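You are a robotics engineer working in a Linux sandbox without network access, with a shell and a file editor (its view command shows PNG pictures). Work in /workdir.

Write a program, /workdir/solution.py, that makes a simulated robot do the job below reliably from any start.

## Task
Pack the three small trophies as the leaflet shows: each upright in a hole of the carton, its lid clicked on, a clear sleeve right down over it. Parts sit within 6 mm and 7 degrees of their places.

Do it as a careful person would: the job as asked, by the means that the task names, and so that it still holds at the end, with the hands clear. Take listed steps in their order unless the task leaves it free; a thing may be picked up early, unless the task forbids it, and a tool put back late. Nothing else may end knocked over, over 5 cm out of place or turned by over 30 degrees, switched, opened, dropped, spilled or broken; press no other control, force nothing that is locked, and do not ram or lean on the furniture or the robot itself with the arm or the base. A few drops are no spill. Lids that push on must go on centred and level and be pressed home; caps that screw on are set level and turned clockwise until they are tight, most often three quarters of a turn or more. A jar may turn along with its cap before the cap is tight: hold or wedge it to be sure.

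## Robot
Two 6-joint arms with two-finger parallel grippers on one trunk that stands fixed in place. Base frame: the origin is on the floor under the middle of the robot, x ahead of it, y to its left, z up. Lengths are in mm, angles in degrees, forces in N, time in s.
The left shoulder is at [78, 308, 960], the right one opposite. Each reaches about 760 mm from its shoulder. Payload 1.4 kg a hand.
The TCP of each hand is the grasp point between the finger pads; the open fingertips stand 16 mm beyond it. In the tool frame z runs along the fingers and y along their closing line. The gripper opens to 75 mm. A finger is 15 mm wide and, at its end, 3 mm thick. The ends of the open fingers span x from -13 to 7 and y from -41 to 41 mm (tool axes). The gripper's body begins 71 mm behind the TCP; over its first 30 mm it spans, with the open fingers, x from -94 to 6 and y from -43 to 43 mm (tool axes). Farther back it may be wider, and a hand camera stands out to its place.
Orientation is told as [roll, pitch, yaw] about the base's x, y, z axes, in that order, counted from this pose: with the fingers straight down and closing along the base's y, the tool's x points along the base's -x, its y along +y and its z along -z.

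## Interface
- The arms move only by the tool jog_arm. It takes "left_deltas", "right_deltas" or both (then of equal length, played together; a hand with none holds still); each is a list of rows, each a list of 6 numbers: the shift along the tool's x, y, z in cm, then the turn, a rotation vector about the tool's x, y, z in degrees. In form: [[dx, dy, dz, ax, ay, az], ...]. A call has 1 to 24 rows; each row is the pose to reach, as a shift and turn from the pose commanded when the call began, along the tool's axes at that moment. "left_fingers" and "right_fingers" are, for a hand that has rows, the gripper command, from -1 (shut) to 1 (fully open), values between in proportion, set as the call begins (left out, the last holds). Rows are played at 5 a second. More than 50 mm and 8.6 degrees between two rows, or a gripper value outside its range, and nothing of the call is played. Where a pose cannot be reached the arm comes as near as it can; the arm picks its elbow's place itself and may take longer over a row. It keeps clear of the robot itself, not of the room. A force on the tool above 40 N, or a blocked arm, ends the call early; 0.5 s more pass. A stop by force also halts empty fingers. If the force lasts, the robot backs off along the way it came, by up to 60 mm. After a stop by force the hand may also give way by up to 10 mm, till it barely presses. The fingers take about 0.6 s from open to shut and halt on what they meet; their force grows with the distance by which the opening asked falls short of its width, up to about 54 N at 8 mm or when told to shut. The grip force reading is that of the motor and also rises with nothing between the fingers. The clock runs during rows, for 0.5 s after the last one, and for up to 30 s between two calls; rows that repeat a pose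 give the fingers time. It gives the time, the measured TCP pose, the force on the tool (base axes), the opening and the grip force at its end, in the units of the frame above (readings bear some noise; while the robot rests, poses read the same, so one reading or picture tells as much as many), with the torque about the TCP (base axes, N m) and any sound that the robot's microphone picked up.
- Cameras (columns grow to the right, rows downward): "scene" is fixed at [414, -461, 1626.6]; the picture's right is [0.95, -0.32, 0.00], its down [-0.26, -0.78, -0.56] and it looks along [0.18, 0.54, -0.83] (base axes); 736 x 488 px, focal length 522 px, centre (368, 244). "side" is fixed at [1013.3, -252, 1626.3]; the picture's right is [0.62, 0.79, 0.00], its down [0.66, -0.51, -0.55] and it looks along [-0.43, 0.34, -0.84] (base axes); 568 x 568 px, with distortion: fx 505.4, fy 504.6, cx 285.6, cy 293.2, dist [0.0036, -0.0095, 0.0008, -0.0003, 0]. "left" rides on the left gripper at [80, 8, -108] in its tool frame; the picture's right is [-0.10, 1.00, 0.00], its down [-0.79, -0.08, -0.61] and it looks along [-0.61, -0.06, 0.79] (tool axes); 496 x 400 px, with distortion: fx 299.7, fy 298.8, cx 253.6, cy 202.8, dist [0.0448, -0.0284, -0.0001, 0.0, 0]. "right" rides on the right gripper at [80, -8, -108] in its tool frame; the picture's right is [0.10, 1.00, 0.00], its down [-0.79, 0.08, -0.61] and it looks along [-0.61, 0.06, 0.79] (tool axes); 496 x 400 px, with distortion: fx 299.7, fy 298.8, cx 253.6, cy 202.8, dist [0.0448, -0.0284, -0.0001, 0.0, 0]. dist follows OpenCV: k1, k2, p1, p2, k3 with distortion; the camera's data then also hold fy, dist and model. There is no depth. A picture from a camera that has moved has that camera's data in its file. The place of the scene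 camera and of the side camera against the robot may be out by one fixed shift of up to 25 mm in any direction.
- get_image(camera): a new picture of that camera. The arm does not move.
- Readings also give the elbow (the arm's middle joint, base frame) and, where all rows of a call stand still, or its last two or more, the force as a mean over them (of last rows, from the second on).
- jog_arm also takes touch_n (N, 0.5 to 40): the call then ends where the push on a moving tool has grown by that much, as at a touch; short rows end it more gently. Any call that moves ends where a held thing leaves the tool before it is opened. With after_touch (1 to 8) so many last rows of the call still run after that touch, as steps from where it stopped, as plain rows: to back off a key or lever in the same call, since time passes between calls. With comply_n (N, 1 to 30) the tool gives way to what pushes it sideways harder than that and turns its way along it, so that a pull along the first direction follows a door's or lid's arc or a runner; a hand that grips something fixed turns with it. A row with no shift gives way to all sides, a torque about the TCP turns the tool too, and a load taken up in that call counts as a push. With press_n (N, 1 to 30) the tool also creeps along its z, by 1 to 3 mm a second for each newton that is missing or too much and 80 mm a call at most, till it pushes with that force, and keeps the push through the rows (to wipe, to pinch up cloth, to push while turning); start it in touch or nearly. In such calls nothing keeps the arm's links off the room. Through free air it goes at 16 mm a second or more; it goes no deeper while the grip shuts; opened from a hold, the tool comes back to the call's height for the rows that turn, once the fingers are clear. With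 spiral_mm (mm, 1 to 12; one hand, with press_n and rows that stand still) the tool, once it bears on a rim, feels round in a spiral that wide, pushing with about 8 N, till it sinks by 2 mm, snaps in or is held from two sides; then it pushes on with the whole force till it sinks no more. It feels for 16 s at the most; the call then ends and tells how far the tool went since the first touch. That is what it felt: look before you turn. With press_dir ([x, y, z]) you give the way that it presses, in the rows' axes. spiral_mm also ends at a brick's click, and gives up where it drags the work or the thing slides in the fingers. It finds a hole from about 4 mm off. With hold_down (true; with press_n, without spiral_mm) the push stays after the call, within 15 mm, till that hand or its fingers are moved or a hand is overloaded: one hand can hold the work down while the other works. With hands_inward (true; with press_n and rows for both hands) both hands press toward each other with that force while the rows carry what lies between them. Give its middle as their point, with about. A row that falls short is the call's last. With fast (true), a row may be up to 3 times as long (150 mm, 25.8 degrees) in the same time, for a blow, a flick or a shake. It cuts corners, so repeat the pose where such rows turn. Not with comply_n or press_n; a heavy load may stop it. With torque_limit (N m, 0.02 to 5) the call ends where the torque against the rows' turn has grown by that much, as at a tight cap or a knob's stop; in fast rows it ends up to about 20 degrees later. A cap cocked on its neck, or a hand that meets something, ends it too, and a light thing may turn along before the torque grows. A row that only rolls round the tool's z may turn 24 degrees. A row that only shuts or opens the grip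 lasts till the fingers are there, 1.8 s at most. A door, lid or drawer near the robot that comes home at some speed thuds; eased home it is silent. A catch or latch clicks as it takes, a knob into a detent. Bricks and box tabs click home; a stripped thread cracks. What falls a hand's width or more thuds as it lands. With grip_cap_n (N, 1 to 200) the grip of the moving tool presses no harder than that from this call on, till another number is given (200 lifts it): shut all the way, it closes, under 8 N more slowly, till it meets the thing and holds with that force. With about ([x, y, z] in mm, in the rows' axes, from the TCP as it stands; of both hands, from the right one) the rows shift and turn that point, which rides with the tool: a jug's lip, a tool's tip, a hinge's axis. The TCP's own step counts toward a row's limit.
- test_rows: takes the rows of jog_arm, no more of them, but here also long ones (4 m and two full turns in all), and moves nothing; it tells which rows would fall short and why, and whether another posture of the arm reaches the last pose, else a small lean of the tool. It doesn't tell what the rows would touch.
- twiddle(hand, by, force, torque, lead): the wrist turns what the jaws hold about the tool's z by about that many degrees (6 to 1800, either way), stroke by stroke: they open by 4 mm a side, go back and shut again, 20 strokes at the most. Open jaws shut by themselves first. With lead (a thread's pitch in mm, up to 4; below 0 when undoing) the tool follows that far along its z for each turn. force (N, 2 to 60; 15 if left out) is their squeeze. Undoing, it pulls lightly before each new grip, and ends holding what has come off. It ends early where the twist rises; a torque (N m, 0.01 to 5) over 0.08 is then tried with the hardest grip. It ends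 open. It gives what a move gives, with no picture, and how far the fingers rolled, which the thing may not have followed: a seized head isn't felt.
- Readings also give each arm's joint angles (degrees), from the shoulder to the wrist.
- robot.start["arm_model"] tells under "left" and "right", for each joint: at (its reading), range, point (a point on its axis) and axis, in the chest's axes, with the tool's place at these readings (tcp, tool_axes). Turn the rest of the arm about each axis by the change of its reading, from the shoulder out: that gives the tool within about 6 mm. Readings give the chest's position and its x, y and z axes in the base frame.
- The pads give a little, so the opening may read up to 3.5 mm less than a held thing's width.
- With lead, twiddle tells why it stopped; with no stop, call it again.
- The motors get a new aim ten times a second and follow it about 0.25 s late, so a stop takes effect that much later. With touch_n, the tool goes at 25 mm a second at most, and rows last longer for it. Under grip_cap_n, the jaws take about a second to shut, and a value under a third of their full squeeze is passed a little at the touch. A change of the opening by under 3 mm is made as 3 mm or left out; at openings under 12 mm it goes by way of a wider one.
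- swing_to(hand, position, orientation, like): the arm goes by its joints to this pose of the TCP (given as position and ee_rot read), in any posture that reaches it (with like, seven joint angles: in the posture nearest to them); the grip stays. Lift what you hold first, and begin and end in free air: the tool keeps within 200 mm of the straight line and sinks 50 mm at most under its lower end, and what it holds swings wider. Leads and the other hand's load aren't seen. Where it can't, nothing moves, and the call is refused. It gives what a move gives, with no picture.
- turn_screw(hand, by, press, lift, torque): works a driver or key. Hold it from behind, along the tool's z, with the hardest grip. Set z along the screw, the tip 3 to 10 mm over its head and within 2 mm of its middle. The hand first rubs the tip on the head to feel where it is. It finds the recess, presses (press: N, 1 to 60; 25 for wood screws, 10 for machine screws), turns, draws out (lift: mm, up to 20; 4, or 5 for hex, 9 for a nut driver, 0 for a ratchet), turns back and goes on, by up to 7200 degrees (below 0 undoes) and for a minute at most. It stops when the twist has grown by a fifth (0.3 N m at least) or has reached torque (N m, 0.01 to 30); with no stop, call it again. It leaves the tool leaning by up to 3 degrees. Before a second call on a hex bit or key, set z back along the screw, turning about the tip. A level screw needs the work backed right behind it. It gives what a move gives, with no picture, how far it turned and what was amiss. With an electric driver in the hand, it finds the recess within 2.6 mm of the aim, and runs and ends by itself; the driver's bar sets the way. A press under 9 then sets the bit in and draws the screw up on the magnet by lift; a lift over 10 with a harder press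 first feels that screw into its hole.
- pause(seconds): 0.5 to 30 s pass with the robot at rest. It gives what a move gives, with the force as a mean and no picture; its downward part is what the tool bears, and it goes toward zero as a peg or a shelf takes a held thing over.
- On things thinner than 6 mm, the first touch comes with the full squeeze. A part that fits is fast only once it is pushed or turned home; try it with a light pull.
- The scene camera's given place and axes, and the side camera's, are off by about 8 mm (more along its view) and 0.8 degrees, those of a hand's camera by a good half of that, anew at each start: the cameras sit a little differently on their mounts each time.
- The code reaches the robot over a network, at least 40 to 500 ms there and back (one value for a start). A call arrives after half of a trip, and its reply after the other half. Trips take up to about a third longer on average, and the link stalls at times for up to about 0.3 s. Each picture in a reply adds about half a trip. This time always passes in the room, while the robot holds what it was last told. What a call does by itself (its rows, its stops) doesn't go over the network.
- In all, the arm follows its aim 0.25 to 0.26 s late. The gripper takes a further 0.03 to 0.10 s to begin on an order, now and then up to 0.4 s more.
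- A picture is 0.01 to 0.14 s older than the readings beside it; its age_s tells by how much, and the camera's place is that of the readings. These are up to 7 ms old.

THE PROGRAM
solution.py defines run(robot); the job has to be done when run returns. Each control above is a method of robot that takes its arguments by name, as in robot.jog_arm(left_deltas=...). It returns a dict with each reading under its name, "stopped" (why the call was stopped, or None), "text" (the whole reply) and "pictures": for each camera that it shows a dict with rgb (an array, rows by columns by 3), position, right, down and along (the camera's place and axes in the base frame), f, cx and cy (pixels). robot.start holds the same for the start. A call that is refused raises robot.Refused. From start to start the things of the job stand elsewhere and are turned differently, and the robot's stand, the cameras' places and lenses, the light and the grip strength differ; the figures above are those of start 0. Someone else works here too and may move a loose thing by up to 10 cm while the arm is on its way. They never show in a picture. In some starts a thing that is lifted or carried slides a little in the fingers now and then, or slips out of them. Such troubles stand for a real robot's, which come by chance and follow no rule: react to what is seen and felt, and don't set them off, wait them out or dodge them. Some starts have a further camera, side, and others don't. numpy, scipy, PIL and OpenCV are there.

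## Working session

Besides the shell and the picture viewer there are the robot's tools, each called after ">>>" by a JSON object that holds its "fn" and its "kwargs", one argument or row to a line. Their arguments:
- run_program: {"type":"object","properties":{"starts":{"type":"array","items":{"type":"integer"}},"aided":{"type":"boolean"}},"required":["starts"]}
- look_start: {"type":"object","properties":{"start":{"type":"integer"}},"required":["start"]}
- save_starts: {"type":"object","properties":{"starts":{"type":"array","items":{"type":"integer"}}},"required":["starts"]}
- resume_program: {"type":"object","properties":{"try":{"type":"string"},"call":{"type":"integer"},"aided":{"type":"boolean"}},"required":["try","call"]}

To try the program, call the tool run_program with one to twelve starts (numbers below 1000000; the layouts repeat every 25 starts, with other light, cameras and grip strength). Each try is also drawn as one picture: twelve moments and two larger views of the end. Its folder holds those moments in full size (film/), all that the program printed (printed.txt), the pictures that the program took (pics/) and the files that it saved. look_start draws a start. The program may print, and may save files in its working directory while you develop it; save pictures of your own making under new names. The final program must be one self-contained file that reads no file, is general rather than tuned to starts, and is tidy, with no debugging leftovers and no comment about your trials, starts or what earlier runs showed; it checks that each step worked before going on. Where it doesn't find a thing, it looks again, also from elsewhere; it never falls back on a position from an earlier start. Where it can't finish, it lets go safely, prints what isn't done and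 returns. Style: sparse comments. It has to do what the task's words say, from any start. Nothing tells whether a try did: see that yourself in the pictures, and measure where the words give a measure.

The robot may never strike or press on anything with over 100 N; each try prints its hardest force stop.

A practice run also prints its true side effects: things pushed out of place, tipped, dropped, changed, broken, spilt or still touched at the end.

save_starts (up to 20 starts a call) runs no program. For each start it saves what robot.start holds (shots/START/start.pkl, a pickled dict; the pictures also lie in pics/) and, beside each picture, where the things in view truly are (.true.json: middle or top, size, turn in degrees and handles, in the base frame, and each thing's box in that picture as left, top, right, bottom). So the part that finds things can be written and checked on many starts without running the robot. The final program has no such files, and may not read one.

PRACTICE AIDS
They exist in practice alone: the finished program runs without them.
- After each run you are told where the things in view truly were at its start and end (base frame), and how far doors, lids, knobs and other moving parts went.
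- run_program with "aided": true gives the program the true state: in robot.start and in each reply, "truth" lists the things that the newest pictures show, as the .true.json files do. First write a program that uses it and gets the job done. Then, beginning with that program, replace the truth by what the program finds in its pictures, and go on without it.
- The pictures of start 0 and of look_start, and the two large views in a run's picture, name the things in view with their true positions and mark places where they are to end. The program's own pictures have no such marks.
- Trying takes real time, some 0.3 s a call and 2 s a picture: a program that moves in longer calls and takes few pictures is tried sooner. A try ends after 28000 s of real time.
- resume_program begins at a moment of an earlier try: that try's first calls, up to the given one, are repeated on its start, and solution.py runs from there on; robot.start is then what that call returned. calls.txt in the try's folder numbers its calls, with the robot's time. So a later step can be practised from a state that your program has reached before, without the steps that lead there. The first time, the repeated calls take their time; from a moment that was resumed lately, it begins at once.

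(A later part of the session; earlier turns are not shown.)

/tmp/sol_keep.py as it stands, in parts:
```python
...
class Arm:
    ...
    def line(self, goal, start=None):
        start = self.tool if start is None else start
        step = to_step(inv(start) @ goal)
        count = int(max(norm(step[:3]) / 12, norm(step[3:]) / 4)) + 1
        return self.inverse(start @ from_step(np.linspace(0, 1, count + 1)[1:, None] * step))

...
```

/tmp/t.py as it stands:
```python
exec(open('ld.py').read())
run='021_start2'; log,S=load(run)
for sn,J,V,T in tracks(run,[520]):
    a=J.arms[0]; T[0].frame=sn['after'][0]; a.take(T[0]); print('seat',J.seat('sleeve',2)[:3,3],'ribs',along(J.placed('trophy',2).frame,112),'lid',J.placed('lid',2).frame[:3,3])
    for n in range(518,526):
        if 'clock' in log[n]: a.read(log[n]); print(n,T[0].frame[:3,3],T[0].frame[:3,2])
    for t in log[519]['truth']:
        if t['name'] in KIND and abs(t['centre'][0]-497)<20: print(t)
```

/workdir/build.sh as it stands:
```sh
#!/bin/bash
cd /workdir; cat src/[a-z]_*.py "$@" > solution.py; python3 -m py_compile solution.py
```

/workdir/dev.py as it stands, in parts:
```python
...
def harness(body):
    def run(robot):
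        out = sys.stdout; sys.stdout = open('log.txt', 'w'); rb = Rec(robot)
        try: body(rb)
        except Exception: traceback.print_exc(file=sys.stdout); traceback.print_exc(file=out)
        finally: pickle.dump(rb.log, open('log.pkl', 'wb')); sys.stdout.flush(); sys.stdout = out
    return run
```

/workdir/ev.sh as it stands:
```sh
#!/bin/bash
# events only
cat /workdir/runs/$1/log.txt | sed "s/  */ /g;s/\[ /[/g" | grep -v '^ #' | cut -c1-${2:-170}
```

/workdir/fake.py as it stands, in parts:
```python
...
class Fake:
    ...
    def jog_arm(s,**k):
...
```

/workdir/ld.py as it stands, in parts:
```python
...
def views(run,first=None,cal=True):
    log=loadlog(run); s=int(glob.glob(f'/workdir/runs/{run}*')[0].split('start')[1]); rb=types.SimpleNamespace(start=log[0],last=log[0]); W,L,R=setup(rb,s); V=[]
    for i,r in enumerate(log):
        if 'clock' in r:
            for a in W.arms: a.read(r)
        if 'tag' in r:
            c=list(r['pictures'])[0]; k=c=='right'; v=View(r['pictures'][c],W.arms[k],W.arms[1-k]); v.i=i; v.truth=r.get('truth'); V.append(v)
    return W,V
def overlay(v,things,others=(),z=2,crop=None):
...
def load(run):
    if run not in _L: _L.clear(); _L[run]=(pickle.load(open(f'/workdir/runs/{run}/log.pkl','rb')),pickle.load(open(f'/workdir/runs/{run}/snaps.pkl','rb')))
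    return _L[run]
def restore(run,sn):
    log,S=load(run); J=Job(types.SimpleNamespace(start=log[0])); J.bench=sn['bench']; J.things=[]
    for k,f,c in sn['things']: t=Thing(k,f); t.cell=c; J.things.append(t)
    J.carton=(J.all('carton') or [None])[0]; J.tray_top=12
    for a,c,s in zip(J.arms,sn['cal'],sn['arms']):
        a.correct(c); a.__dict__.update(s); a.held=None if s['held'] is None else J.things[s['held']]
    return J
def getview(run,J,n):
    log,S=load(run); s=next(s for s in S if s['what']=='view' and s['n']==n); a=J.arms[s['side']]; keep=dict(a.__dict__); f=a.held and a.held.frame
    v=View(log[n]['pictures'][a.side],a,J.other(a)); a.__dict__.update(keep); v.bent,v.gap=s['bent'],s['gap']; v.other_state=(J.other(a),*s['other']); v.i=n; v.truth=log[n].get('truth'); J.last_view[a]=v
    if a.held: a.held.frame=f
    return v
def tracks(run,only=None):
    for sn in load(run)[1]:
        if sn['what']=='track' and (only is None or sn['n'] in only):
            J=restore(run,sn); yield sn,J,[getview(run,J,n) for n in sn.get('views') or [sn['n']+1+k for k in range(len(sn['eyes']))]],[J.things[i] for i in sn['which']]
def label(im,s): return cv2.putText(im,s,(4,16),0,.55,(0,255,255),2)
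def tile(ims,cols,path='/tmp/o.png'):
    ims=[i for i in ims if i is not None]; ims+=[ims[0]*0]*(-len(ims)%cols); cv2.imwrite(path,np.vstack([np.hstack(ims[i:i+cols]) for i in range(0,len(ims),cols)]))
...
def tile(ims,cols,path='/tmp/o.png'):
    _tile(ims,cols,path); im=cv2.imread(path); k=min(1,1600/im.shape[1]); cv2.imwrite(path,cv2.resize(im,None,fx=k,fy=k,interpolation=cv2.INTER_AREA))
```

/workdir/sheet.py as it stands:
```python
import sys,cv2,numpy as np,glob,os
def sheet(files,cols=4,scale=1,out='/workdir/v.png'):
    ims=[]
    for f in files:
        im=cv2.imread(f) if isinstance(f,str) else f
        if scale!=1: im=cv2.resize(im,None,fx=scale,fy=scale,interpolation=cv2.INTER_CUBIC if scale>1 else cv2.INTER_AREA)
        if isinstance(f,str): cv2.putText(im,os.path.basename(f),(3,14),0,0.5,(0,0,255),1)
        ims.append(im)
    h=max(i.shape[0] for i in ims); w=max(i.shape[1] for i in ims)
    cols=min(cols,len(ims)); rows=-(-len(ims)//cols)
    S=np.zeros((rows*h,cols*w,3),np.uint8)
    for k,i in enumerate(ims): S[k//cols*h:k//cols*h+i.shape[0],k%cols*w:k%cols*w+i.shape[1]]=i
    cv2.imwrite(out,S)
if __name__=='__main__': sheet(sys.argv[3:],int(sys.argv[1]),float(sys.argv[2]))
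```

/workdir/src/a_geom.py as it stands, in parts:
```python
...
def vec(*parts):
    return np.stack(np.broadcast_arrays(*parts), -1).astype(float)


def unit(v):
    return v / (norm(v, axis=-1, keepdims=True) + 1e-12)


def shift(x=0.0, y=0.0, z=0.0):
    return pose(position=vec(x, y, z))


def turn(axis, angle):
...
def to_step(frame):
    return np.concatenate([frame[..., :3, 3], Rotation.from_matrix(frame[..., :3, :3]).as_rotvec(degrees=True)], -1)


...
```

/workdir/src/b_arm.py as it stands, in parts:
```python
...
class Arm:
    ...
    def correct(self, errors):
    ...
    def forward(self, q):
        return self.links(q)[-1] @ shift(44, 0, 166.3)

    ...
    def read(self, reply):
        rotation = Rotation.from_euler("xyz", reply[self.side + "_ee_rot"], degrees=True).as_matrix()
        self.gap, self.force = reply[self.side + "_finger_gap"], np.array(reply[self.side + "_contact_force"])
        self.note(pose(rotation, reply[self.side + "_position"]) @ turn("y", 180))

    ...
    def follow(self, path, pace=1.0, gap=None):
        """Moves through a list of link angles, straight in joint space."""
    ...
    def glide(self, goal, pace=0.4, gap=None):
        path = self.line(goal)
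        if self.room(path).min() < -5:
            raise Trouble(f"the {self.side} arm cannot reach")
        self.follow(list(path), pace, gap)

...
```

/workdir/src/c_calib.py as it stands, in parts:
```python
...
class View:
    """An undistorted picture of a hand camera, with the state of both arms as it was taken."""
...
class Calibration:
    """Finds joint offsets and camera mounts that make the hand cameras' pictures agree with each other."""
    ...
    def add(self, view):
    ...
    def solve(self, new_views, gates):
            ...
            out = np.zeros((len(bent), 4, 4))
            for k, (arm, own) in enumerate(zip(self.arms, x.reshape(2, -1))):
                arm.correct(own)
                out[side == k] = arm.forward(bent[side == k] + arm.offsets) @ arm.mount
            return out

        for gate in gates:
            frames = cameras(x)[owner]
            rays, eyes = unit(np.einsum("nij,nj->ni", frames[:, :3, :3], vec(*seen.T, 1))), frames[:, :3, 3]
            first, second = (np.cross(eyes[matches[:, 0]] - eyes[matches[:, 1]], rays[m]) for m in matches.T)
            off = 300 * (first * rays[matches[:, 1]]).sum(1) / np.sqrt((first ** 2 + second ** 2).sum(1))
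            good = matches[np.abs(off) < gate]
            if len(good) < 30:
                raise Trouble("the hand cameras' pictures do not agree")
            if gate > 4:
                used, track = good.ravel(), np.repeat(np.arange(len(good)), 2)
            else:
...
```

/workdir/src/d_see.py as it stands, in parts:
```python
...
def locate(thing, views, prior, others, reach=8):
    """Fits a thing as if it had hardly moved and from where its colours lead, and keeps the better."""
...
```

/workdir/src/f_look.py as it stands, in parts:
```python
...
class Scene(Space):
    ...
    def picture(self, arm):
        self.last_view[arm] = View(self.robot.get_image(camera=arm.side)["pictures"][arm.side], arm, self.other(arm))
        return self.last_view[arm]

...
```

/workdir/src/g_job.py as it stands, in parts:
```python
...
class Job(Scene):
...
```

```bash
cd /workdir && export OMP_NUM_THREADS=1; for s in 103 108 110 111 112 114 115 116; do ./ev.sh 027_start$s | grep '^ cal' | head -2; done; cat aid.py | head -30; python3 - <<'EOF'
exec(open('ld.py').read())
log,S=load('027_start111')
print(log[242]['truth'][0]); print(log[242]['text'][:600]); print(log[241]['text'][:900])
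EOF
```

```text
 cal [-0.04 0.57 -0.14 0.28 1.17 -1.66] [3.45 0.25 -6.32 -0.31 0.06 -0.24] [-0.47 0.93 1.51 -0.07 -0.06 0. ]
 cal [-0.09 0.02 0.29 0.28 -0.79 1.55] [1.37 -0.86 2.52 -0.25 0.03 -0.06] [0.47 -0.93 -1.51 0.04 0.06 -0. ]
 cal [0.12 -0.26 0.24 0.2 1.6 -4. ] [2.07 -5.01 -3.32 -0.18 0.03 -0.06] [-2.76 0.15 -1.03 0.04 -0.3 -0. ]
 cal [-0.17 -0.49 -0.79 -3.36 -1.88 -3.37] [-1.02 -6.24 -6.66 0.2 0.13 -0.55] [2.76 -0.15 1.03 -0.03 0.3 -0. ]
 cal [-0.06 -0.54 -0.07 1.24 -1.36 1.26] [2.97 -0.16 1.54 0.21 -0.13 -0.29] [-0.67 -0.33 0.19 0.05 0.11 0. ]
 cal [-0.13 -0.06 -0.48 2.99 -0.1 1. ] [0.15 -2.62 11.25 0.02 -0.18 -0.25] [0.67 0.33 -0.19 -0.05 -0.11 -0. ]
 cal [-0.2 -1.17 0.62 5.38 -0.97 1.52] [-2.11 2.57 8.75 0.15 0.38 0.08] [1.41 0.45 -1.48 0.28 0.07 0. ]
 cal [-0.05 -0.82 -0.19 2.56 0.57 -1.03] [2.98 5.9 0.22 -0.05 0.01 -0.18] [-1.41 -0.45 1.48 -0.25 -0.07 -0. ]
 cal [-0.2 -0.11 0.26 -2.35 -1.8 -0.77] [0.77 -0.94 2.76 0.32 0.01 -0.27] [2.22 0.63 -0.22 -0.01 0.22 0. ]
 cal [0.04 0.13 0.88 -2.09 1.16 -1.82] [1.07 0.26 -1.49 0.46 -0.16 -0.05] [-2.22 -0.63 0.22 0.01 -0.22 0. ]
 cal [0.23 -0.54 -0.28 -0.52 2.03 1.78] [-0.54 -0.74 0.04 0.5 -0.23 0.11] [-2.11 1.49 0.28 0.03 0.04 -0. ]
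 cal [0. -0.17 -0.43 -1.87 -0.81 -0.94] [-0.48 -0.16 -3.17 0.32 -0.09 0.52] [2.11 -1.49 -0.28 -0.04 -0.04 -0. ]
 cal [0.36 -0.18 0.26 -0.5 2.64 -0.98] [1.91 0.45 -8.12 -0.06 0.31 -0.03] [-2.1 1.04 -0.39 0.07 -0.25 -0. ]
 cal [0.14 -0.47 -0.76 -0.47 -1.14 -1.29] [0.15 0.17 -3.42 -0.63 -0.14 0.64] [2.1 -1.04 0.39 -0.06 0.25 0. ]
 cal [-0.27 -0.1 0.08 -4.44 -0.13 -1.37] [0.6 -2.81 0.84 -0.04 0.08 -0.52] [-0.74 -0.35 1.06 0.16 0.19 0. ]
 cal [-0.34 0.23 0.72 -1.15 -1.29 1.6 ] [-0.55 1.6 0.65 -0.19 -0.1 -0.2 ] [0.74 0.35 -1.06 -0.18 -0.19 -0. ]
CAL = pickle.load(open('/workdir/cal2.pkl','rb'))
def setup(rb, s):
    A = [Arm(rb,'left'), Arm(rb,'right')]
    for a,(o,m) in zip(A, CAL[s]): a.offsets, a.mount_error = o, m
    W = Space(A); W.rb = rb; W.d = np.array({13:(-8.4,2,-7.5),3:(-6.5,0,-11),24:(-17,3.5,-7)}[s],float); sync(W); return W, A[0], A[1]
KIND = {'three-cell carton':'carton','small crate':'crate','small trophy':'trophy','small lid':'lid','clear sleeve':'sleeve'}
def sync(W):
    for t in W.rb.last['truth']:
        k = KIND.get(t['name'])
        if not k: continue
        c = np.array(t['centre']) + W.d
        old = [u for u in W.all(k) if norm(along(u.frame,t['size'][2]/2)-c) < (40 if k in SHAPES else 200)]
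        f = shift(*c) @ turn('z', t['yaw'] + ((188 if t['centre'][1]>380 else 172) if k=='trophy' else 0)) @ turn('y', t['tilt']) @ shift(z=-t['size'][2]/2)
        if k=='trophy' and t['tilt']>70: f = shift(z=-5.5) @ f
        if old: old[0].frame = f
        else: W.things.append(Thing(k, f))
    W.carton = W.all('carton')[0]; W.crate = W.all('crate')[0]; W.table = W.carton.frame[2,3]
def show(W, *kinds):
    print('TRUTH', [(KIND[t['name']][:2], *[int(v) for v in t['centre']], int(t['yaw']), t['tilt']) for t in W.rb.last['truth'] if KIND.get(t['name']) in kinds and (t['centre'][2] > 772 or 'carton' in t['name'])])
def at(p, pitch, yaw=0): return shift(*p) @ grip(0, pitch, yaw)
def go(W, a, T, gap=None, back=35, skip=()):
    q = a.inverse(T); c = W.clearance(a, q[None], gap, skip=skip)[0]
    print('go', q, 'room', a.room(q), 'clear', c)
    if c < -3: raise Trouble('goal collides')
    W.travel(a, a.inverse(T @ shift(z=-back)), gap); a.glide(T); a.settle(T); print('  err', to_step(inv(T) @ a.tool))
def G(rows): return grip(rows[:,0], rows[:,1], 0, rows[:,2])
def push(a, F, point, q0):
    ax, at_ = a.axes(a.q); return q0 + np.degrees((ax * np.cross((point - at_) / 1000, F)).sum(1) / [80,80,80,10,10,10])
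def seat(W, a, th, goal, lift):
    T = goal @ turn('z', np.arange(0, 360, 5)) @ inv(a.hold); q = a.inverse(T)
{'name': 'three-cell carton', 'centre': [454.0, -48.0, 760.0], 'size': [246.0, 84.0, 38.0], 'yaw': -88.0, 'tilt': 0, 'foot_top_z': [741.0, 779.0]}
taken
clock: 487.0
left_position: [454.8, 171.4, 843.6]
left_ee_rot: [-0.9, 9.7, -4.8]
left_contact_force: [-11.7, 3.1, -0.6]
left_wrist_torque: [0.01, -0.06, 0.05]
left_finger_gap: 38.8
left_finger_force: 0.0
left_joint angles: [15.8, 58.7, 0.0, 50.6, 80.1, 87.3, 10.9]
left_elbow: [296.1, 233.2, 1097.0]
right_position: [368.4, -363.2, 1108.5]
right_ee_rot: [1.4, -42.4, -13.5]
right_contact_force: [-0.4, 0.4, -1.8]
right_wrist_torque: [0.01, -0.06, 0.0]
right_finger_gap: 62.3
right_finger_force: 0.0
right_joint angles: [-11.9, -14.5, 0.0, 94.9, 57.2, 89.7, 1.2]
right_elbow: [14.9, -289.9, 1215.9]
left joints allow a turn about the tool's z of: [130.0, -110.0]
chest position: [0.2, 0.0, 960.0]
chest axes: [[1.0, 0.0, 0.0], [0.0, 1.0, 0.0], [0.0, 0.0, 1.0]]
```

```bash
cd /workdir && export OMP_NUM_THREADS=1; cat > verr.py <<'EOF'
# per-view joint errors from epipolar matches with all other views
exec(open('ld.py').read())
from scipy.optimize import least_squares
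run=sys.argv[1]; log,S=load(run); sn=[s for s in S if s['what']=='advance'][0]; J=restore(run,sn)
ns=[s['n'] for s in S if s['what']=='view' and s['n']<int(sys.argv[2])]
V=[getview(run,J,n) for n in ns]; C=Calibration(J.arms)
for v in V: C.add(v)
V=C.views; M=np.vstack(C.matches); owner=np.repeat(np.arange(len(V)),[len(v.spots) for v in V])
seen=np.vstack([(v.spots-v.lens[:2,2])/np.diag(v.lens)[:2] for v in V]); loc=unit(vec(*seen.T,1)); E=np.zeros((len(V),6))
fr=lambda i,e:V[i].arm.forward(V[i].bent+V[i].arm.offsets+e)@V[i].arm.mount
for it,sc in enumerate((6,2,1)):
  F=np.array([fr(i,E[i]) for i in range(len(V))])
  for i,v in enumerate(V):
    m=np.vstack([M[owner[M[:,0]]==i],M[owner[M[:,1]]==i][:,::-1]])
    if len(m)<30: continue
    o=owner[m[:,1]]; r2=np.einsum('nij,nj->ni',F[o,:3,:3],loc[m[:,1]])
    def res(e):
        f=fr(i,e); r1=loc[m[:,0]]@f[:3,:3].T; b=f[:3,3]-F[o,:3,3]; a1,a2=np.cross(b,r1),np.cross(b,r2)
        d=300*(a1*r2).sum(1)/np.sqrt((a1**2+a2**2).sum(1)); return np.r_[np.sign(d)*np.sqrt(np.log1p((d/sc)**2)),e/[.2,.2,.2,1,1,1]]
    E[i]=least_squares(res,E[i]).x; v.n=len(m)
for v,e in zip(V,E):
    if np.abs(e).max()>float(sys.argv[3]):
        k=max(j for j in range(v.i) if 'call' in log[j] and v.arm.side+'_deltas' in log[j]['call'][1]); rows=np.array(log[k]['call'][1][v.arm.side+'_deltas'])
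        print(v.i,v.arm.side[0],getattr(v,'n',0),'e',e,'load',v.arm.load(v.bent)[3:],'dt',round(log[v.i]['pictures'][v.arm.side]['age_s'],2),'last',(rows[-1]-rows[-3]).round(1))
print(len(V),'rms',np.sqrt((E**2).mean(0)),'median',np.median(np.abs(E),0))
EOF
python3 verr.py 027_start111 275 0.6
```

```text
54 l 73 e [ 0.11  0.14  0.02  1.2  -0.82 -0.57] load [-0.24 -0.   -0.  ] dt 0.09 last [ 3.1 -1.2  1.6 -0.2  5.4  1.9]
61 l 1195 e [-0.26  0.29  0.24 -0.65 -0.44 -0.33] load [ 0.17  0.24 -0.  ] dt 0.1 last [-0.9  2.4  0.5  5.9 -2.6 -0.3]
83 l 73 e [ 0.16  0.11  0.02  1.29 -0.75 -0.41] load [-0.24 -0.   -0.  ] dt 0.1 last [ 3.2 -1.1  1.6 -0.2  5.4  2. ]
85 l 126 e [ 0.16  0.02  0.09 -0.13  0.68  0.24] load [ 0.13 -0.01  0.  ] dt 0.1 last [ 0.6  0.  -0.3 -0.2 -5.3 -0.1]
127 l 425 e [ 0.45 -0.12  0.57  1.05 -0.48 -0.78] load [-0.25 -0.03  0.  ] dt 0.1 last [-1.2  0.6 -2.3 -6.7  1.2  4.3]
140 l 310 e [ 0.14 -0.15 -0.04  0.63 -0.21 -0.23] load [ 1.03  0.16 -0.  ] dt 0.1 last [ 0.2 -2.  -2.4  4.1  5.2 -1. ]
156 l 556 e [ 0.42 -0.01  0.02  1.22  0.21 -0.05] load [-0.15 -0.02  0.  ] dt 0.1 last [ 2.8 -0.6  2.1  0.7  5.7  1.9]
198 r 1164 e [-0.11 -0.22 -0.24  0.68 -0.16  0.1 ] load [ 1.44 -0.01 -0.  ] dt 0.1 last [ 2.3  2.2 -1.  -4.2  2.8  3.6]
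242 l 180 e [ 0.45  0.28  0.14  1.63 -1.74 -0.96] load [-0.24  0.02 -0.  ] dt 0.1 last [-2.7  2.1  1.6  2.7  4.5 -2.4]
244 l 239 e [ 0.14  0.12  0.07 -0.19  0.85  0.47] load [ 0.12 -0.01 -0.  ] dt 0.1 last [ 0.8 -0.  -0.1  0.  -4.  -0.1]
273 l 420 e [ 0.24 -0.52 -0.18  2.48 -1.07 -0.41] load [ 0.39 -0.03  0.  ] dt 0.1 last [ 0.5 -0.   0.1  0.   4.6  0.2]
102 rms [0.13 0.13 0.14 0.45 0.31 0.25] median [0.08 0.07 0.07 0.13 0.13 0.13]
```

```bash
cd /workdir && cp solution.py /tmp/sol_keep.py && cat > solution.py <<'EOF'
import numpy as np, cv2, time
def run(robot):
    def grab():
        p=robot.get_image(camera='left')['pictures']['left']; return cv2.cvtColor(np.uint8(p['rgb']),cv2.COLOR_RGB2GRAY).astype(np.float32)
    def series(tag):
        G=[]
        for w in (0,0.05,0.1,0.1,0.2,0.2,0.3,0.5,1,1):
            time.sleep(w); G.append(grab())
        win=cv2.createHanningWindow((496,180),cv2.CV_32F); w2=cv2.createHanningWindow((300,90),cv2.CV_32F)
        print(tag,'scene',[tuple(np.round(cv2.phaseCorrelate(g[:180].copy(),G[-1][:180].copy(),win)[0],1).tolist()) for g in G[:-1]])
        print(tag,'hand',[tuple(np.round(cv2.phaseCorrelate(g[310:,100:400].copy(),G[-1][310:,100:400].copy(),w2)[0],1).tolist()) for g in G[:3]])
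    series('first')
    for s in (-1,-1,1,1):
        robot.jog_arm(left_deltas=[[0,0,0,0,s*a,0] for a in (4,8,12,14,15)]); series(s)
EOF
```

```text
(no output)
```

>>> {"fn": "resume_program", "kwargs": {
  "try": "027_start111",
  "call": 241
}}

```text
start 111: the program ran to its end; ended at 516 s after 54 calls; force stops 0; side effects: none; picture: runs/028_start111/film.png
truly, at the start (base frame, mm): three-cell carton middle [454.0, -48.0, 760.0], turned -88.0 degrees; small trophy middle [505.0, 338.0, 770.0], turned 168.0 degrees; clear sleeve middle [380.0, -324.0, 825.0], turned -93.0 degrees; small trophy middle [503.0, 257.0, 770.0], turned 5.0 degrees; clear sleeve middle [482.0, -330.0, 825.0], turned -93.0 degrees; small trophy middle [496.0, 176.0, 770.0], turned -175.0 degrees; clear sleeve middle [584.0, -336.0, 825.0], turned -93.0 degrees; small lid middle [397.0, -233.0, 764.0], turned -93.0 degrees; small lid middle [487.0, -238.0, 764.0], turned -93.0 degrees; small lid middle [577.0, -243.0, 764.0], turned -93.0 degrees; champion plate middle [405.0, 500.0, 776.0], turned -92.0 degrees; slotted block middle [405.0, 500.0, 755.0], turned -92.0 degrees; small crate middle [502.0, 257.0, 771.0], turned -93.0 degrees; two-handled cup middle [505.0, 487.0, 777.0], turned -92.0 degrees; sleeve tray middle [484.0, -290.0, 747.0], turned -93.0 degrees; knobbed lid middle [434.0, 619.0, 760.0], turned -92.0 degrees
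truly, at the end (base frame, mm): three-cell carton middle [454.0, -48.0, 760.0], turned -88.0 degrees; small trophy middle [454.0, -125.0, 819.0], turned 132.0 degrees; clear sleeve middle [380.0, -324.0, 825.0], turned -93.0 degrees; small trophy middle [451.0, 38.0, 819.0], turned 81.0 degrees; clear sleeve middle [482.0, -330.0, 825.0], turned -93.0 degrees; small trophy middle [496.0, 176.0, 770.0], turned -175.0 degrees; clear sleeve middle [584.0, -336.0, 825.0], turned -93.0 degrees; small lid middle [397.0, -233.0, 764.0], turned -93.0 degrees; small lid middle [487.0, -238.0, 764.0], turned -93.0 degrees; small lid middle [577.0, -243.0, 764.0], turned -93.0 degrees; small crate middle [502.0, 257.0, 771.0], turned -93.0 degrees; packing leaflet middle [768.0, 163.0, 874.0], turned -99.0 degrees; two-handled cup middle [505.0, 487.0, 777.0], turned -92.0 degrees; champion plate middle [405.0, 500.0, 776.0], turned -92.0 degrees; slotted block middle [405.0, 500.0, 755.0], turned -92.0 degrees; folded yellow t-shirt middle [490.0, -534.0, 793.0], turned -92.0 degrees
first scene [(0.0, -0.0), (0.0, 0.0), (0.0, -0.0), (0.0, 0.0), (0.0, -0.0), (0.0, 0.0), (0.0, -0.0), (-0.0, 0.0), (0.0, -0.0)]
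first hand [(0.0, 0.0), (0.1, 0.1), (0.0, 0.0)]
-1 scene [(-0.0, -0.0), (0.0, -0.0), (-0.0, -0.0), (-0.0, -0.0), (-0.0, -0.0), (-0.0, -0.0), (-0.0, -0.0), (-0.0, 0.0), (-0.0, -0.0)]
-1 hand [(0.1, 0.1), (0.0, 0.0), (-0.0, -0.1)]
-1 scene [(-0.0, -0.0), (0.0, -0.0), (0.0, 0.0), (0.0, -0.0), (-0.0, -0.0), (-0.0, -0.0), (0.0, -0.0), (-0.0, -0.0), (0.0, 0.0)]
-1 hand [(-0.1, -0.1), (-0.0, -0.0), (-0.0, -0.0)]
1 scene [(-0.0, 0.0), (-0.1, -0.0), (-0.0, -0.0), (-0.1, -0.0), (-0.1, 0.0), (-0.0, 0.0), (-0.1, -0.0), (-0.0, -0.0), (-0.0, 0.0)]
1 hand [(-0.0, 0.0), (-0.0, -0.0), (-0.0, -0.1)]
1 scene [(-0.0, -0.0), (-0.0, 0.0), (-0.0, -0.0), (-0.0, -0.0), (-0.0, 0.0), (-0.0, 0.0), (0.0, -0.0), (-0.0, 0.0), (-0.0, 0.0)]
1 hand [(-0.1, -0.0), (-0.0, 0.1), (-0.1, -0.0)]
```

```bash
cd /workdir && cp /tmp/sol_keep.py solution.py; ls runs/028_start111/pics | head -8; ls runs/028_start111/pics | wc -l; python3 - <<'EOF'
exec(open('ld.py').read())
log,S=load('027_start111'); P=sorted(glob.glob('runs/028_start111/pics/*left.png')); print(len(P))
ims=[label(np.ascontiguousarray(np.uint8(log[n]['pictures']['left']['rgb'])[...,::-1]),str(n)) for n in (242,244,271,273)]+[label(cv2.imread(p),p[-14:]) for p in P[1::10][:4]]
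for im in ims: cv2.line(im,(0,160),(495,160),(0,0,255)); cv2.line(im,(250,0),(250,399),(0,0,255))
tile(ims,4)
EOF
```

```text
280_left.json
280_left.png
281_left.json
281_left.png
282_left.json
282_left.png
283_left.json
283_left.png
100
50
```

View /tmp/o.png

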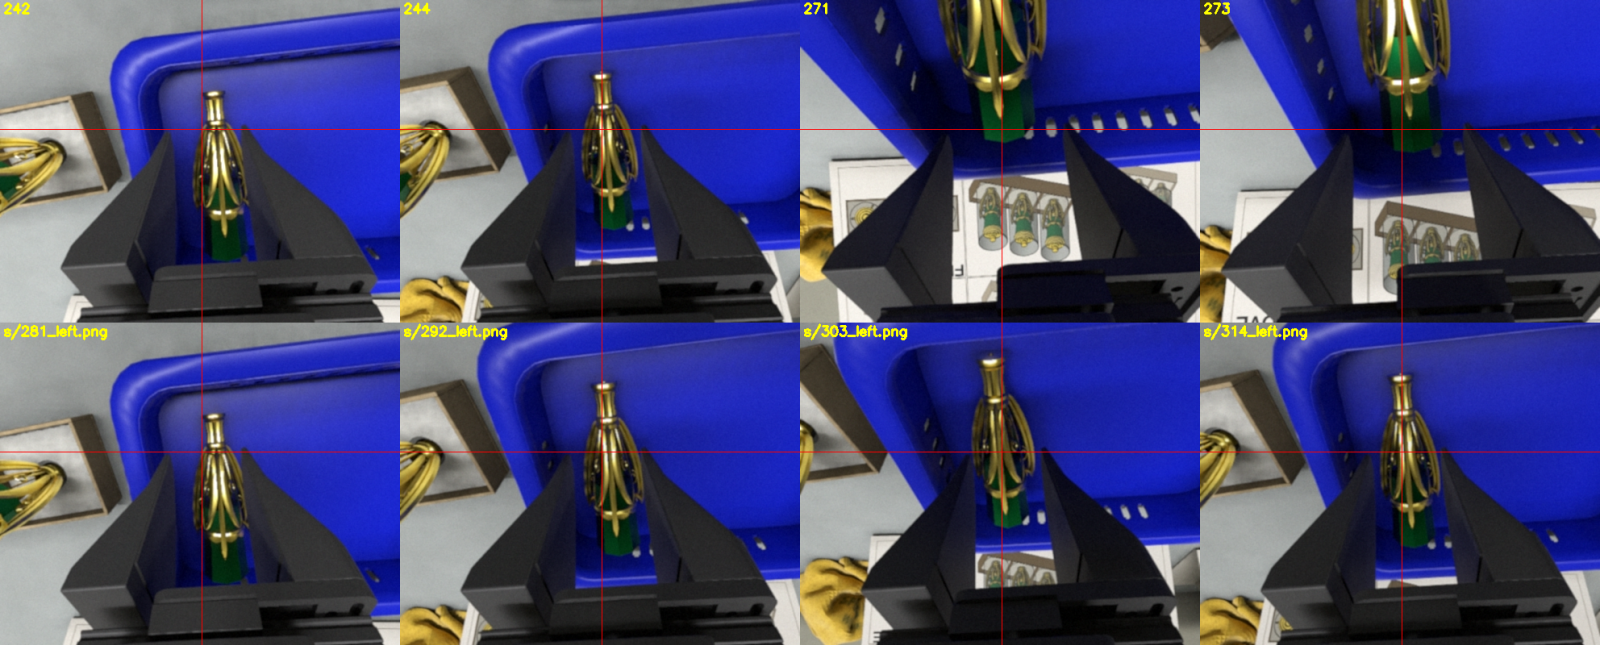

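```bash
cd /workdir && export OMP_NUM_THREADS=1; python3 - <<'EOF'
exec(open('ld.py').read())
import json
run='027_start111'; log,S=load(run); P=sorted(glob.glob('runs/028_start111/pics/*left.png'))
sn,J,V,T=next(tracks(run,[244])); a=J.arms[0]; t=T[0]; f0=t.frame
def show(v,tag):
    t.frame=f0; locate(t,[v],(f0,v.frame,[.01,.01,.01,2,2,1]),J.things); e=to_step(inv(v.frame)@f0@inv(t.frame)@v.frame)
    print(tag,v.bent,'load',a.load(v.bent)[3:5],'camerr',e[3:],round(t.match,2))
for n in (242,244,271,273): show(getview(run,J,n),n)
for p in P[1::10]:
    d=json.load(open(p[:-3]+'json')); pic=dict(log[242]['pictures']['left']); pic.update({k:d[k] for k in ('position','right','down','along')}); pic['rgb']=cv2.imread(p)[...,::-1]
    a.gap=38.8; show(View(pic,a,J.arms[1]),p[-12:-9])
for n in (241,243,270,272): print(n,log[n]['left_joint angles'],log[n]['left_position'],log[n]['left_ee_rot']); a.read(log[n]); print('   ',a.motor)
EOF
```

```text
242 [15.9  59.45 50.82 79.87 87.33 10.94] load [-0.24  0.02] camerr [ 3.28 -3.    1.38] 0.24
244 [17.75 37.76 84.44 53.72 90.58 13.24] load [ 0.12 -0.01] camerr [ 0.16  0.64 -0.16] 0.33
271 [17.   39.14 90.24 21.34 96.41 10.83] load [ 0.74 -0.06] camerr [-0.17  1.05  0.09] 0.32
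273 [15.45 56.2  57.15 52.06 93.   10.22] load [ 0.39 -0.03] camerr [ 2.48 -1.22 -0.44] 0.33
281 [15.9  59.45 50.71 79.96 87.41 10.98] load [-0.24  0.02] camerr [ 3.36 -3.09  1.38] 0.25
292 [16.79 42.99 78.67 55.32 89.74 11.78] load [ 0.1 -0. ] camerr [ 0.39 -0.47 -0.24] 0.26
303 [ 17.66  29.92 100.52  31.97  93.16  13.04] load [ 0.47 -0.03] camerr [ 0.06  0.64 -0.25] 0.25
314 [16.97 41.67 79.88 54.04 90.25 12.46] load [ 0.13 -0.01] camerr [ 0.11  0.31 -0.23] 0.26
326 [15.58 59.09 51.62 79.28 87.35 10.94] load [-0.24  0.02] camerr [ 2.11 -1.94 -0.73] 0.12
241 [15.8, 58.7, 0.0, 50.6, 80.1, 87.3, 10.9] [454.8, 171.4, 843.6] [-0.9, 9.7, -4.8]
    [15.81 58.64 50.62 80.1  87.27 10.86]
243 [17.9, 37.0, 0.0, 84.3, 53.5, 90.6, 13.3] [437.1, 169.6, 851.5] [-0.6, -5.2, -4.5]
    [17.88 37.08 84.15 53.57 90.62 13.32]
270 [17.1, 38.5, 0.0, 90.0, 20.9, 96.6, 10.8] [539.8, 163.5, 832.8] [0.0, -31.3, -4.5]
    [17.1  38.43 90.01 20.88 96.51 10.82]
272 [15.4, 55.4, 0.0, 56.9, 51.8, 93.1, 10.2] [553.0, 165.9, 829.5] [0.1, -16.2, -4.8]
    [15.33 55.33 56.97 51.78 93.02 10.13]
```

```bash
cd /workdir && export OMP_NUM_THREADS=1; sed -i "s/print(v.i,v.arm.side\[0\].*/print(v.i,v.arm.side[0],getattr(v,'n',0),'e',e.round(1),'q',v.bent.round(),'load',v.arm.load(v.bent)[1:5].round(1))/" verr.py; echo "pickle.dump([(v.i,v.arm.side,getattr(v,'n',0),v.bent,e) for v,e in zip(V,E)],open(f'/tmp/verr_{run}.pkl','wb'))" >> verr.py; (python3 verr.py 027_start111 330 0.7 > /tmp/a1 &  python3 verr.py 027_start110 330 0.7 > /tmp/a2; wait; cat /tmp/a1 /tmp/a2) | sed 's/  */ /g'; (python3 verr.py 027_start116 330 0.7 > /tmp/a1 &  python3 verr.py 027_start108 330 0.7 > /tmp/a2; wait; cat /tmp/a1 /tmp/a2) | sed 's/  */ /g'
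```

```text
54 l 80 e [ 0.1 0.1 0. 1.2 -0.8 -0.5] q [ 6. 53. 69. 68. 90. 1.] load [11.3 4.6 -0.2 -0. ]
83 l 73 e [ 0.2 0.1 0. 1.3 -0.7 -0.4] q [ 6. 53. 69. 68. 90. 1.] load [11.4 4.6 -0.2 -0. ]
127 l 454 e [ 0.3 -0.2 0.7 0.4 -0.7 -1.4] q [-4. 57. 55. 78. 93. -9.] load [11.9 4.8 -0.3 -0. ]
156 l 596 e [ 0.4 -0.2 0.4 0.8 0.1 -0.2] q [-4. 50. 67. 70. 92. -8.] load [11.3 4.8 -0.2 -0. ]
242 l 283 e [ 0.6 0.2 0.2 1.5 -1.2 -0.8] q [16. 59. 51. 80. 87. 11.] load [12.1 4.8 -0.2 0. ]
244 l 379 e [ 0.1 0.1 -0. 0. 0.7 0.8] q [18. 38. 84. 54. 91. 13.] load [10.1 5. 0.1 -0. ]
273 l 420 e [ 0.3 -0.5 -0.2 2.4 -1. -0.3] q [15. 56. 57. 52. 93. 10.] load [12.4 5.4 0.4 -0. ]
301 l 352 e [ 0.6 0.3 -0.3 1.5 -0.2 1. ] q [17. 51. 65. 70. 88. 11.] load [11.4 4.9 -0.1 0. ]
303 l 245 e [ 0.1 0.4 -0.4 0.5 0.5 0.8] q [19. 31. 94. 46. 92. 13.] load [ 9.4 5. 0.3 -0. ]
121 rms [0.16 0.13 0.15 0.41 0.28 0.29] median [0.08 0.07 0.07 0.15 0.12 0.13]
55 l 139 e [-0.1 -0.1 -0.1 0.8 -0.2 -0.1] q [ 1. 58. 56. 58. 91. -5.] load [12.4 5.3 0.2 -0. ]
102 l 222 e [-0. 0.1 0.1 -1.2 0.6 -0.3] q [ 15. 26. 116. -29. 55. -72.] load [8.9 5.3 1.3 0.1]
218 l 718 e [-0.1 0.3 0.2 -0.7 -0. -0.1] q [-4. 37. 72. 23. 75. 94.] load [11.2 6.2 1.1 0.1]
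234 l 275 e [-0. -0.4 -0.3 0.8 0. 0.5] q [ 39. 41. 92. -28. 96. 0.] load [11.4 5.9 1.4 -0. ]
265 r 336 e [ 0.1 -0.6 -0.1 1.2 0.1 0.3] q [ 8. 39. 105. -11. 115. 21.] load [10.2 5.1 1.1 -0.1]
311 r 344 e [ 0.3 -0.1 0. 0.5 0.9 0.5] q [ 4. 64. 41. 41. 106. 22.] load [13.5 5.9 0.8 -0.1]
321 l 346 e [-0. 0.2 0.2 -0.7 0. 0.3] q [29. 45. 69. 25. 69. 31.] load [11.9 6. 1. 0.1]
98 rms [0.09 0.14 0.12 0.34 0.19 0.17] median [0.06 0.08 0.08 0.19 0.09 0.09]
37 l 444 e [-0.2 0.2 0.4 -0.7 -0.1 0.3] q [ 30. 22. 95. 23. 76. -90.] load [9.1 6. 1. 0.1]
48 r 363 e [-0.2 0.5 0.2 -1. -0.3 -0.6] q [ 41. 29. 80. 45. 84. -95.] load [9.8 5.8 0.7 0. ]
92 l 73 e [-0.1 -0.2 -0. 0.2 -0.4 0.9] q [-16. 54. 64. 80. 92. -9.] load [11.3 4.5 -0.4 -0. ]
94 l 119 e [ 0.2 0. -0.5 2. 0.4 2.2] q [-18. 33. 94. 54. 90. -11.] load [ 9.2 4.7 -0. 0. ]
150 l 81 e [ 0.2 0. 0.4 -0.7 0.4 0.8] q [ 5. 36. 91. 59. 90. 12.] load [ 9.5 4.6 -0.1 -0. ]
158 r 764 e [-0.5 0.5 0.3 -1. -0.9 -0.8] q [21. 39. 86. 22. 62. 91.] load [10.9 5.6 0.8 0.2]
183 r 1088 e [ 0. 0.2 0.2 -0.8 0.1 -0.2] q [ 43. 40. 68. 51. 79. -25.] load [11.1 5.6 0.6 0.1]
200 r 566 e [-0.4 0.1 0.1 -0.2 -0.4 -0.9] q [ 41. 35. 73. 52. 78. -27.] load [10.4 5.6 0.5 0.1]
205 r 235 e [ 0.5 0. -0. 0.1 0.9 0.8] q [ 22. 44. 93. 2. 107. 16.] load [11.1 5.3 1. -0.1]
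247 r 401 e [-0.5 0. -0.1 -0.1 -0.7 -0.6] q [ 26. 31. 114. -1. 111. 23.] load [ 9. 4.8 0.9 -0.2]
304 l 35 e [-0.1 -0.1 -0. -2. -1.1 -3.3] q [ -9. 55. 81. 77. 34. 109.] load [10.6 3.6 -0.7 0.4]
307 l 44 e [-0. 0. 0. -0.8 -0.1 -0.4] q [ -9. 55. 81. 77. 34. 109.] load [10.6 3.6 -0.7 0.4]
316 l 33 e [-0.1 -0.1 -0. -1.5 -1. -2.2] q [ -9. 55. 82. 77. 34. 109.] load [10.5 3.6 -0.7 0.4]
95 rms [0.15 0.14 0.13 0.46 0.29 0.54] median [0.09 0.06 0.06 0.15 0.11 0.14]
54 l 62 e [ 0. 0.3 0.2 -0.8 0.1 0.4] q [ 5. 61. 42. 77. 88. 3.] load [12.5 5.1 0. 0. ]
243 r 2363 e [ 0.1 0.1 0.4 -0.8 0.2 -0. ] q [26. 31. 85. 18. 91. 3.] load [10.4 6.1 1.1 -0. ]
291 r 2995 e [ 0.1 -0.2 -0.7 1.2 0.1 0.2] q [33. 40. 75. 18. 90. 3.] load [11.5 6.1 1.1 -0. ]
313 r 3055 e [-0.1 0.2 0.6 -1.1 -0. -0.2] q [32. 31. 84. 19. 89. 3.] load [10.4 6.1 1.1 0. ]
316 r 1196 e [-0.6 0.3 -0. -0.6 1.5 0.5] q [ 7. 71. 31. 45. 99. 12.] load [13.9 5.9 0.8 -0.1]
318 r 1251 e [-0.1 -0. 0.3 -0.6 -0.9 -0.2] q [ 8. 60. 69. 3. 101. 10.] load [13.1 5.8 1.1 -0.1]
320 r 1325 e [-0.4 -0.1 -0.5 0.9 1. 0.3] q [ 9. 66. 40. 40. 100. 14.] load [13.7 5.9 0.8 -0.1]
94 rms [0.15 0.18 0.17 0.37 0.28 0.2 ] median [0.1 0.13 0.07 0.25 0.12 0.12]
```

```bash
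cd /workdir && export OMP_NUM_THREADS=1; python3 - <<'EOF'
exec(open('ld.py').read())
log,S=load('027_start111'); sn=[s for s in S if s['what']=='advance'][0]
open('t.py','w').write(f'''
def body(rb):
    J=Job(rb); a=J.arms[0]; a.correct(np.array({sn["cal"][0].round(3).tolist()}))
    T=a.tool; J.picture(a)
    for p in (3,6,9,12,15,12,9,6,3,0):
        a.glide(T@turn('y',p)); J.picture(a)
    for z in (30,60,90):
        a.glide(shift(z=z)@T@turn('y',-z/4)); J.picture(a)
    q=a.q
    for j,d in ((1,-10),(2,-10),(2,-20),(3,-15),(3,15),(3,30),(4,15),(4,-15),(0,-15)):
        a.follow([q+d*np.eye(6)[j]]); J.picture(a)
run=harness(body)
''')
EOF
./build.sh dev.py t.py
```

```text
(no output)
```

>>> {"fn": "resume_program", "kwargs": {
  "try": "027_start111",
  "call": 243
}}

```text
start 111: the program ran to its end; ended at 489 s after 0 calls; force stops 0; side effects: none; picture: runs/029_start111/film.png
truly, at the start (base frame, mm): three-cell carton middle [454.0, -48.0, 760.0], turned -88.0 degrees; small trophy middle [505.0, 338.0, 770.0], turned 168.0 degrees; clear sleeve middle [380.0, -324.0, 825.0], turned -93.0 degrees; small trophy middle [503.0, 257.0, 770.0], turned 5.0 degrees; clear sleeve middle [482.0, -330.0, 825.0], turned -93.0 degrees; small trophy middle [496.0, 176.0, 770.0], turned -175.0 degrees; clear sleeve middle [584.0, -336.0, 825.0], turned -93.0 degrees; small lid middle [397.0, -233.0, 764.0], turned -93.0 degrees; small lid middle [487.0, -238.0, 764.0], turned -93.0 degrees; small lid middle [577.0, -243.0, 764.0], turned -93.0 degrees; champion plate middle [405.0, 500.0, 776.0], turned -92.0 degrees; slotted block middle [405.0, 500.0, 755.0], turned -92.0 degrees; small crate middle [502.0, 257.0, 771.0],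 turned -93.0 degrees; two-handled cup middle [505.0, 487.0, 777.0], turned -92.0 degrees; sleeve tray middle [484.0, -290.0, 747.0], turned -93.0 degrees; knobbed lid middle [434.0, 619.0, 760.0], turned -92.0 degrees
truly, at the end (base frame, mm): three-cell carton middle [454.0, -48.0, 760.0], turned -88.0 degrees; small trophy middle [454.0, -125.0, 819.0], turned 132.0 degrees; clear sleeve middle [380.0, -324.0, 825.0], turned -93.0 degrees; small trophy middle [451.0, 38.0, 819.0], turned 81.0 degrees; clear sleeve middle [482.0, -330.0, 825.0], turned -93.0 degrees; small trophy middle [496.0, 176.0, 770.0], turned -175.0 degrees; clear sleeve middle [584.0, -336.0, 825.0], turned -93.0 degrees; small lid middle [397.0, -233.0, 764.0], turned -93.0 degrees; small lid middle [487.0, -238.0, 764.0], turned -93.0 degrees; small lid middle [577.0, -243.0, 764.0], turned -93.0 degrees; small crate middle [502.0, 257.0, 771.0], turned -93.0 degrees; two-handled cup middle [505.0, 487.0, 777.0], turned -92.0 degrees; packing leaflet middle [768.0, 163.0, 874.0], turned -99.0 degrees; champion plate middle [405.0, 500.0, 776.0], turned -92.0 degrees; slotted block middle [405.0, 500.0, 755.0], turned -92.0 degrees; folded yellow t-shirt middle [490.0, -534.0, 793.0], turned -92.0 degrees
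Traceback (most recent call last):
  File "solution.py", line 1575, in run
    try: body(rb)
         ~~~~^^^^
  File "solution.py", line 1581, in body
    J=Job(rb); a=J.arms[0]; a.correct(np.array([-0.197, -1.173, 0.624, 5.38, -0.969, 1.525, -2.113, 2.569, 8.749, 0.148, 0.376, 0.08, 1.408, 0.449, -1.477, 0.278, 0.068, 0.0]))
  File "solution.py", line 1288, in __init__
    super().__init__(robot)
    ~~~~~~~~~~~~~~~~^^^^^^^
  File "solution.py", line 1118, in __init__
    super().__init__([Arm(robot, "left"), Arm(robot, "right")])
                      ~~~^^^^^^^^^^^^^^^
  File "solution.py", line 186, in __init__
    self.nominal_mount = inv(self.forward(self.motor)) @ camera_frame(robot.start["pictures"][side])
                                                                      ~~~~~~~~~~~~~~~~~~~~~~~^^^^^^
KeyError: 'left'
```

```bash
cd /workdir && sed -i "s/    J=Job(rb);/    rb.start['pictures']={c:rb.r.get_image(camera=c)['pictures'][c] for c in ('left','right')}\n    J=Job(rb);/" t.py && ./build.sh dev.py t.py
```

```text
(no output)
```

>>> {"fn": "resume_program", "kwargs": {
  "try": "027_start111",
  "call": 243
}}

```text
start 111: the program ran to its end; ended at 521 s after 47 calls; force stops 0; side effects: none; picture: runs/030_start111/film.png
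truly, at the start (base frame, mm): three-cell carton middle [454.0, -48.0, 760.0], turned -88.0 degrees; small trophy middle [505.0, 338.0, 770.0], turned 168.0 degrees; clear sleeve middle [380.0, -324.0, 825.0], turned -93.0 degrees; small trophy middle [503.0, 257.0, 770.0], turned 5.0 degrees; clear sleeve middle [482.0, -330.0, 825.0], turned -93.0 degrees; small trophy middle [496.0, 176.0, 770.0], turned -175.0 degrees; clear sleeve middle [584.0, -336.0, 825.0], turned -93.0 degrees; small lid middle [397.0, -233.0, 764.0], turned -93.0 degrees; small lid middle [487.0, -238.0, 764.0], turned -93.0 degrees; small lid middle [577.0, -243.0, 764.0], turned -93.0 degrees; champion plate middle [405.0, 500.0, 776.0], turned -92.0 degrees; slotted block middle [405.0, 500.0, 755.0], turned -92.0 degrees; small crate middle [502.0, 257.0, 771.0], turned -93.0 degrees; two-handled cup middle [505.0, 487.0, 777.0], turned -92.0 degrees; sleeve tray middle [484.0, -290.0, 747.0], turned -93.0 degrees; knobbed lid middle [434.0, 619.0, 760.0], turned -92.0 degrees
truly, at the end (base frame, mm): three-cell carton middle [454.0, -48.0, 760.0], turned -88.0 degrees; small trophy middle [454.0, -125.0, 819.0], turned 132.0 degrees; clear sleeve middle [380.0, -324.0, 825.0], turned -93.0 degrees; small trophy middle [451.0, 38.0, 819.0], turned 81.0 degrees; clear sleeve middle [482.0, -330.0, 825.0], turned -93.0 degrees; small trophy middle [496.0, 176.0, 770.0], turned -175.0 degrees; clear sleeve middle [584.0, -336.0, 825.0], turned -93.0 degrees; small lid middle [397.0, -233.0, 764.0], turned -93.0 degrees; small lid middle [487.0, -238.0, 764.0], turned -93.0 degrees; small lid middle [577.0, -243.0, 764.0], turned -93.0 degrees; small crate middle [502.0, 257.0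, 771.0], turned -93.0 degrees; two-handled cup middle [505.0, 487.0, 777.0], turned -92.0 degrees; champion plate middle [405.0, 500.0, 776.0], turned -92.0 degrees; slotted block middle [405.0, 500.0, 755.0], turned -92.0 degrees; packing leaflet middle [768.0, 163.0, 874.0], turned -99.0 degrees; upper deck middle [635.0, 508.0, 778.0], turned -92.0 degrees
```

```bash
cd /workdir && export OMP_NUM_THREADS=1; cat > x1.py <<'EOF'
exec(open('ld.py').read())
run='027_start111'; log,S=load(run); L=pickle.load(open('runs/030_start111/log.pkl','rb'))
sn,J,V,T=next(tracks(run,[244])); a=J.arms[0]; t=T[0]; f0=t.frame; W=[]
for r in L[1:]:
    if 'tag' in r:
        a.gap=38.8; v=View(r['pictures']['left'],a,J.arms[1]); W.append(v)
        t.frame=f0; locate(t,[v],(f0,v.frame,[.01,.01,.01,2,2,1]),J.things); e=to_step(inv(v.frame)@f0@inv(t.frame)@v.frame)
        print(v.bent.round(1),'camerr',e[3:].round(1),round(t.match,2))
t.frame=f0
tile([overlay(v,J.things,J.things,1) for v in W[:6]],3)
EOF
python3 x1.py | sed 's/  */ /g'
```

```text
[17.7 37.8 84.4 53.8 90.6 13.2] camerr [ 0.1 0.6 -0.2] 0.31
[17.7 39.9 81.2 57.5 90. 13.2] camerr [-0.1 0.5 -0.3] 0.31
[17.4 43.1 76.2 62.1 89.3 12.7] camerr [ 0.3 0.2 -0.1] 0.25
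[17.1 46.1 72.1 66.1 88.5 12.6] camerr [ 0.5 -0.3 -0.2] 0.22
[17. 49. 67.8 70.2 88. 12.2] camerr [ 0.6 -0.6 -0.2] 0.16
[16.8 52.7 62.5 75. 87.4 11.6] camerr [ 2.6 -1.8 1.1] 0.3
[16.8 48.9 68. 70.3 88. 12.3] camerr [ 0.7 -0.9 -0.2] 0.17
[17.1 46.4 71.7 66.5 88.5 12.5] camerr [ 0.5 -0.3 -0.3] 0.2
[17.2 43.2 76.4 62.2 89.2 12.8] camerr [ 0.4 -0.2 -0.1] 0.25
[17.8 40.3 80.4 58.2 90.1 13.1] camerr [ 0.1 0.4 -0.3] 0.3
[18. 37.3 84.7 53.7 90.9 13.7] camerr [ 0.1 0.4 -0.2] 0.26
[18.6 28.7 90.3 49.5 92.8 14. ] camerr [ 0.2 0.4 -0.2] 0.31
[19.8 20.4 95.3 45.5 95. 14.8] camerr [-0. 0.5 -0.2] 0.27
[20.7 12.8 98.8 42.3 97.5 15. ] camerr [0.2 0.6 0. ] 0.56
[20.9 2.2 98.9 42.5 98. 15.1] camerr [-0.2 0.4 0. ] 0.58
[20.9 12. 89.5 41.4 97.9 15.1] camerr [-0.3 0.4 0.1] 0.42
[20.9 12.7 78.7 42.6 98. 15.2] camerr [ 0. -0. 0.] 0
[20.9 12.6 99.1 27.1 97.9 15.1] camerr [-0.2 0.3 0.1] 0.34
[21. 12.5 98.8 57.1 97.5 15.4] camerr [-0.1 0.1 -0.4] 0.28
[21. 12.6 98.8 72.3 97.6 15.4] camerr [-0. 0.1 0. ] 0.43
[ 21. 12.6 98.8 42.3 113.1 15.1] camerr [0.1 0.6 0.1] 0.58
[21. 12.3 99.2 42.1 83. 15.2] camerr [-0.3 0.4 -0.1] 0.47
[ 6.2 12.4 99.2 42.2 97.8 15.2] camerr [-0.1 0.6 0.1] 0.51
```

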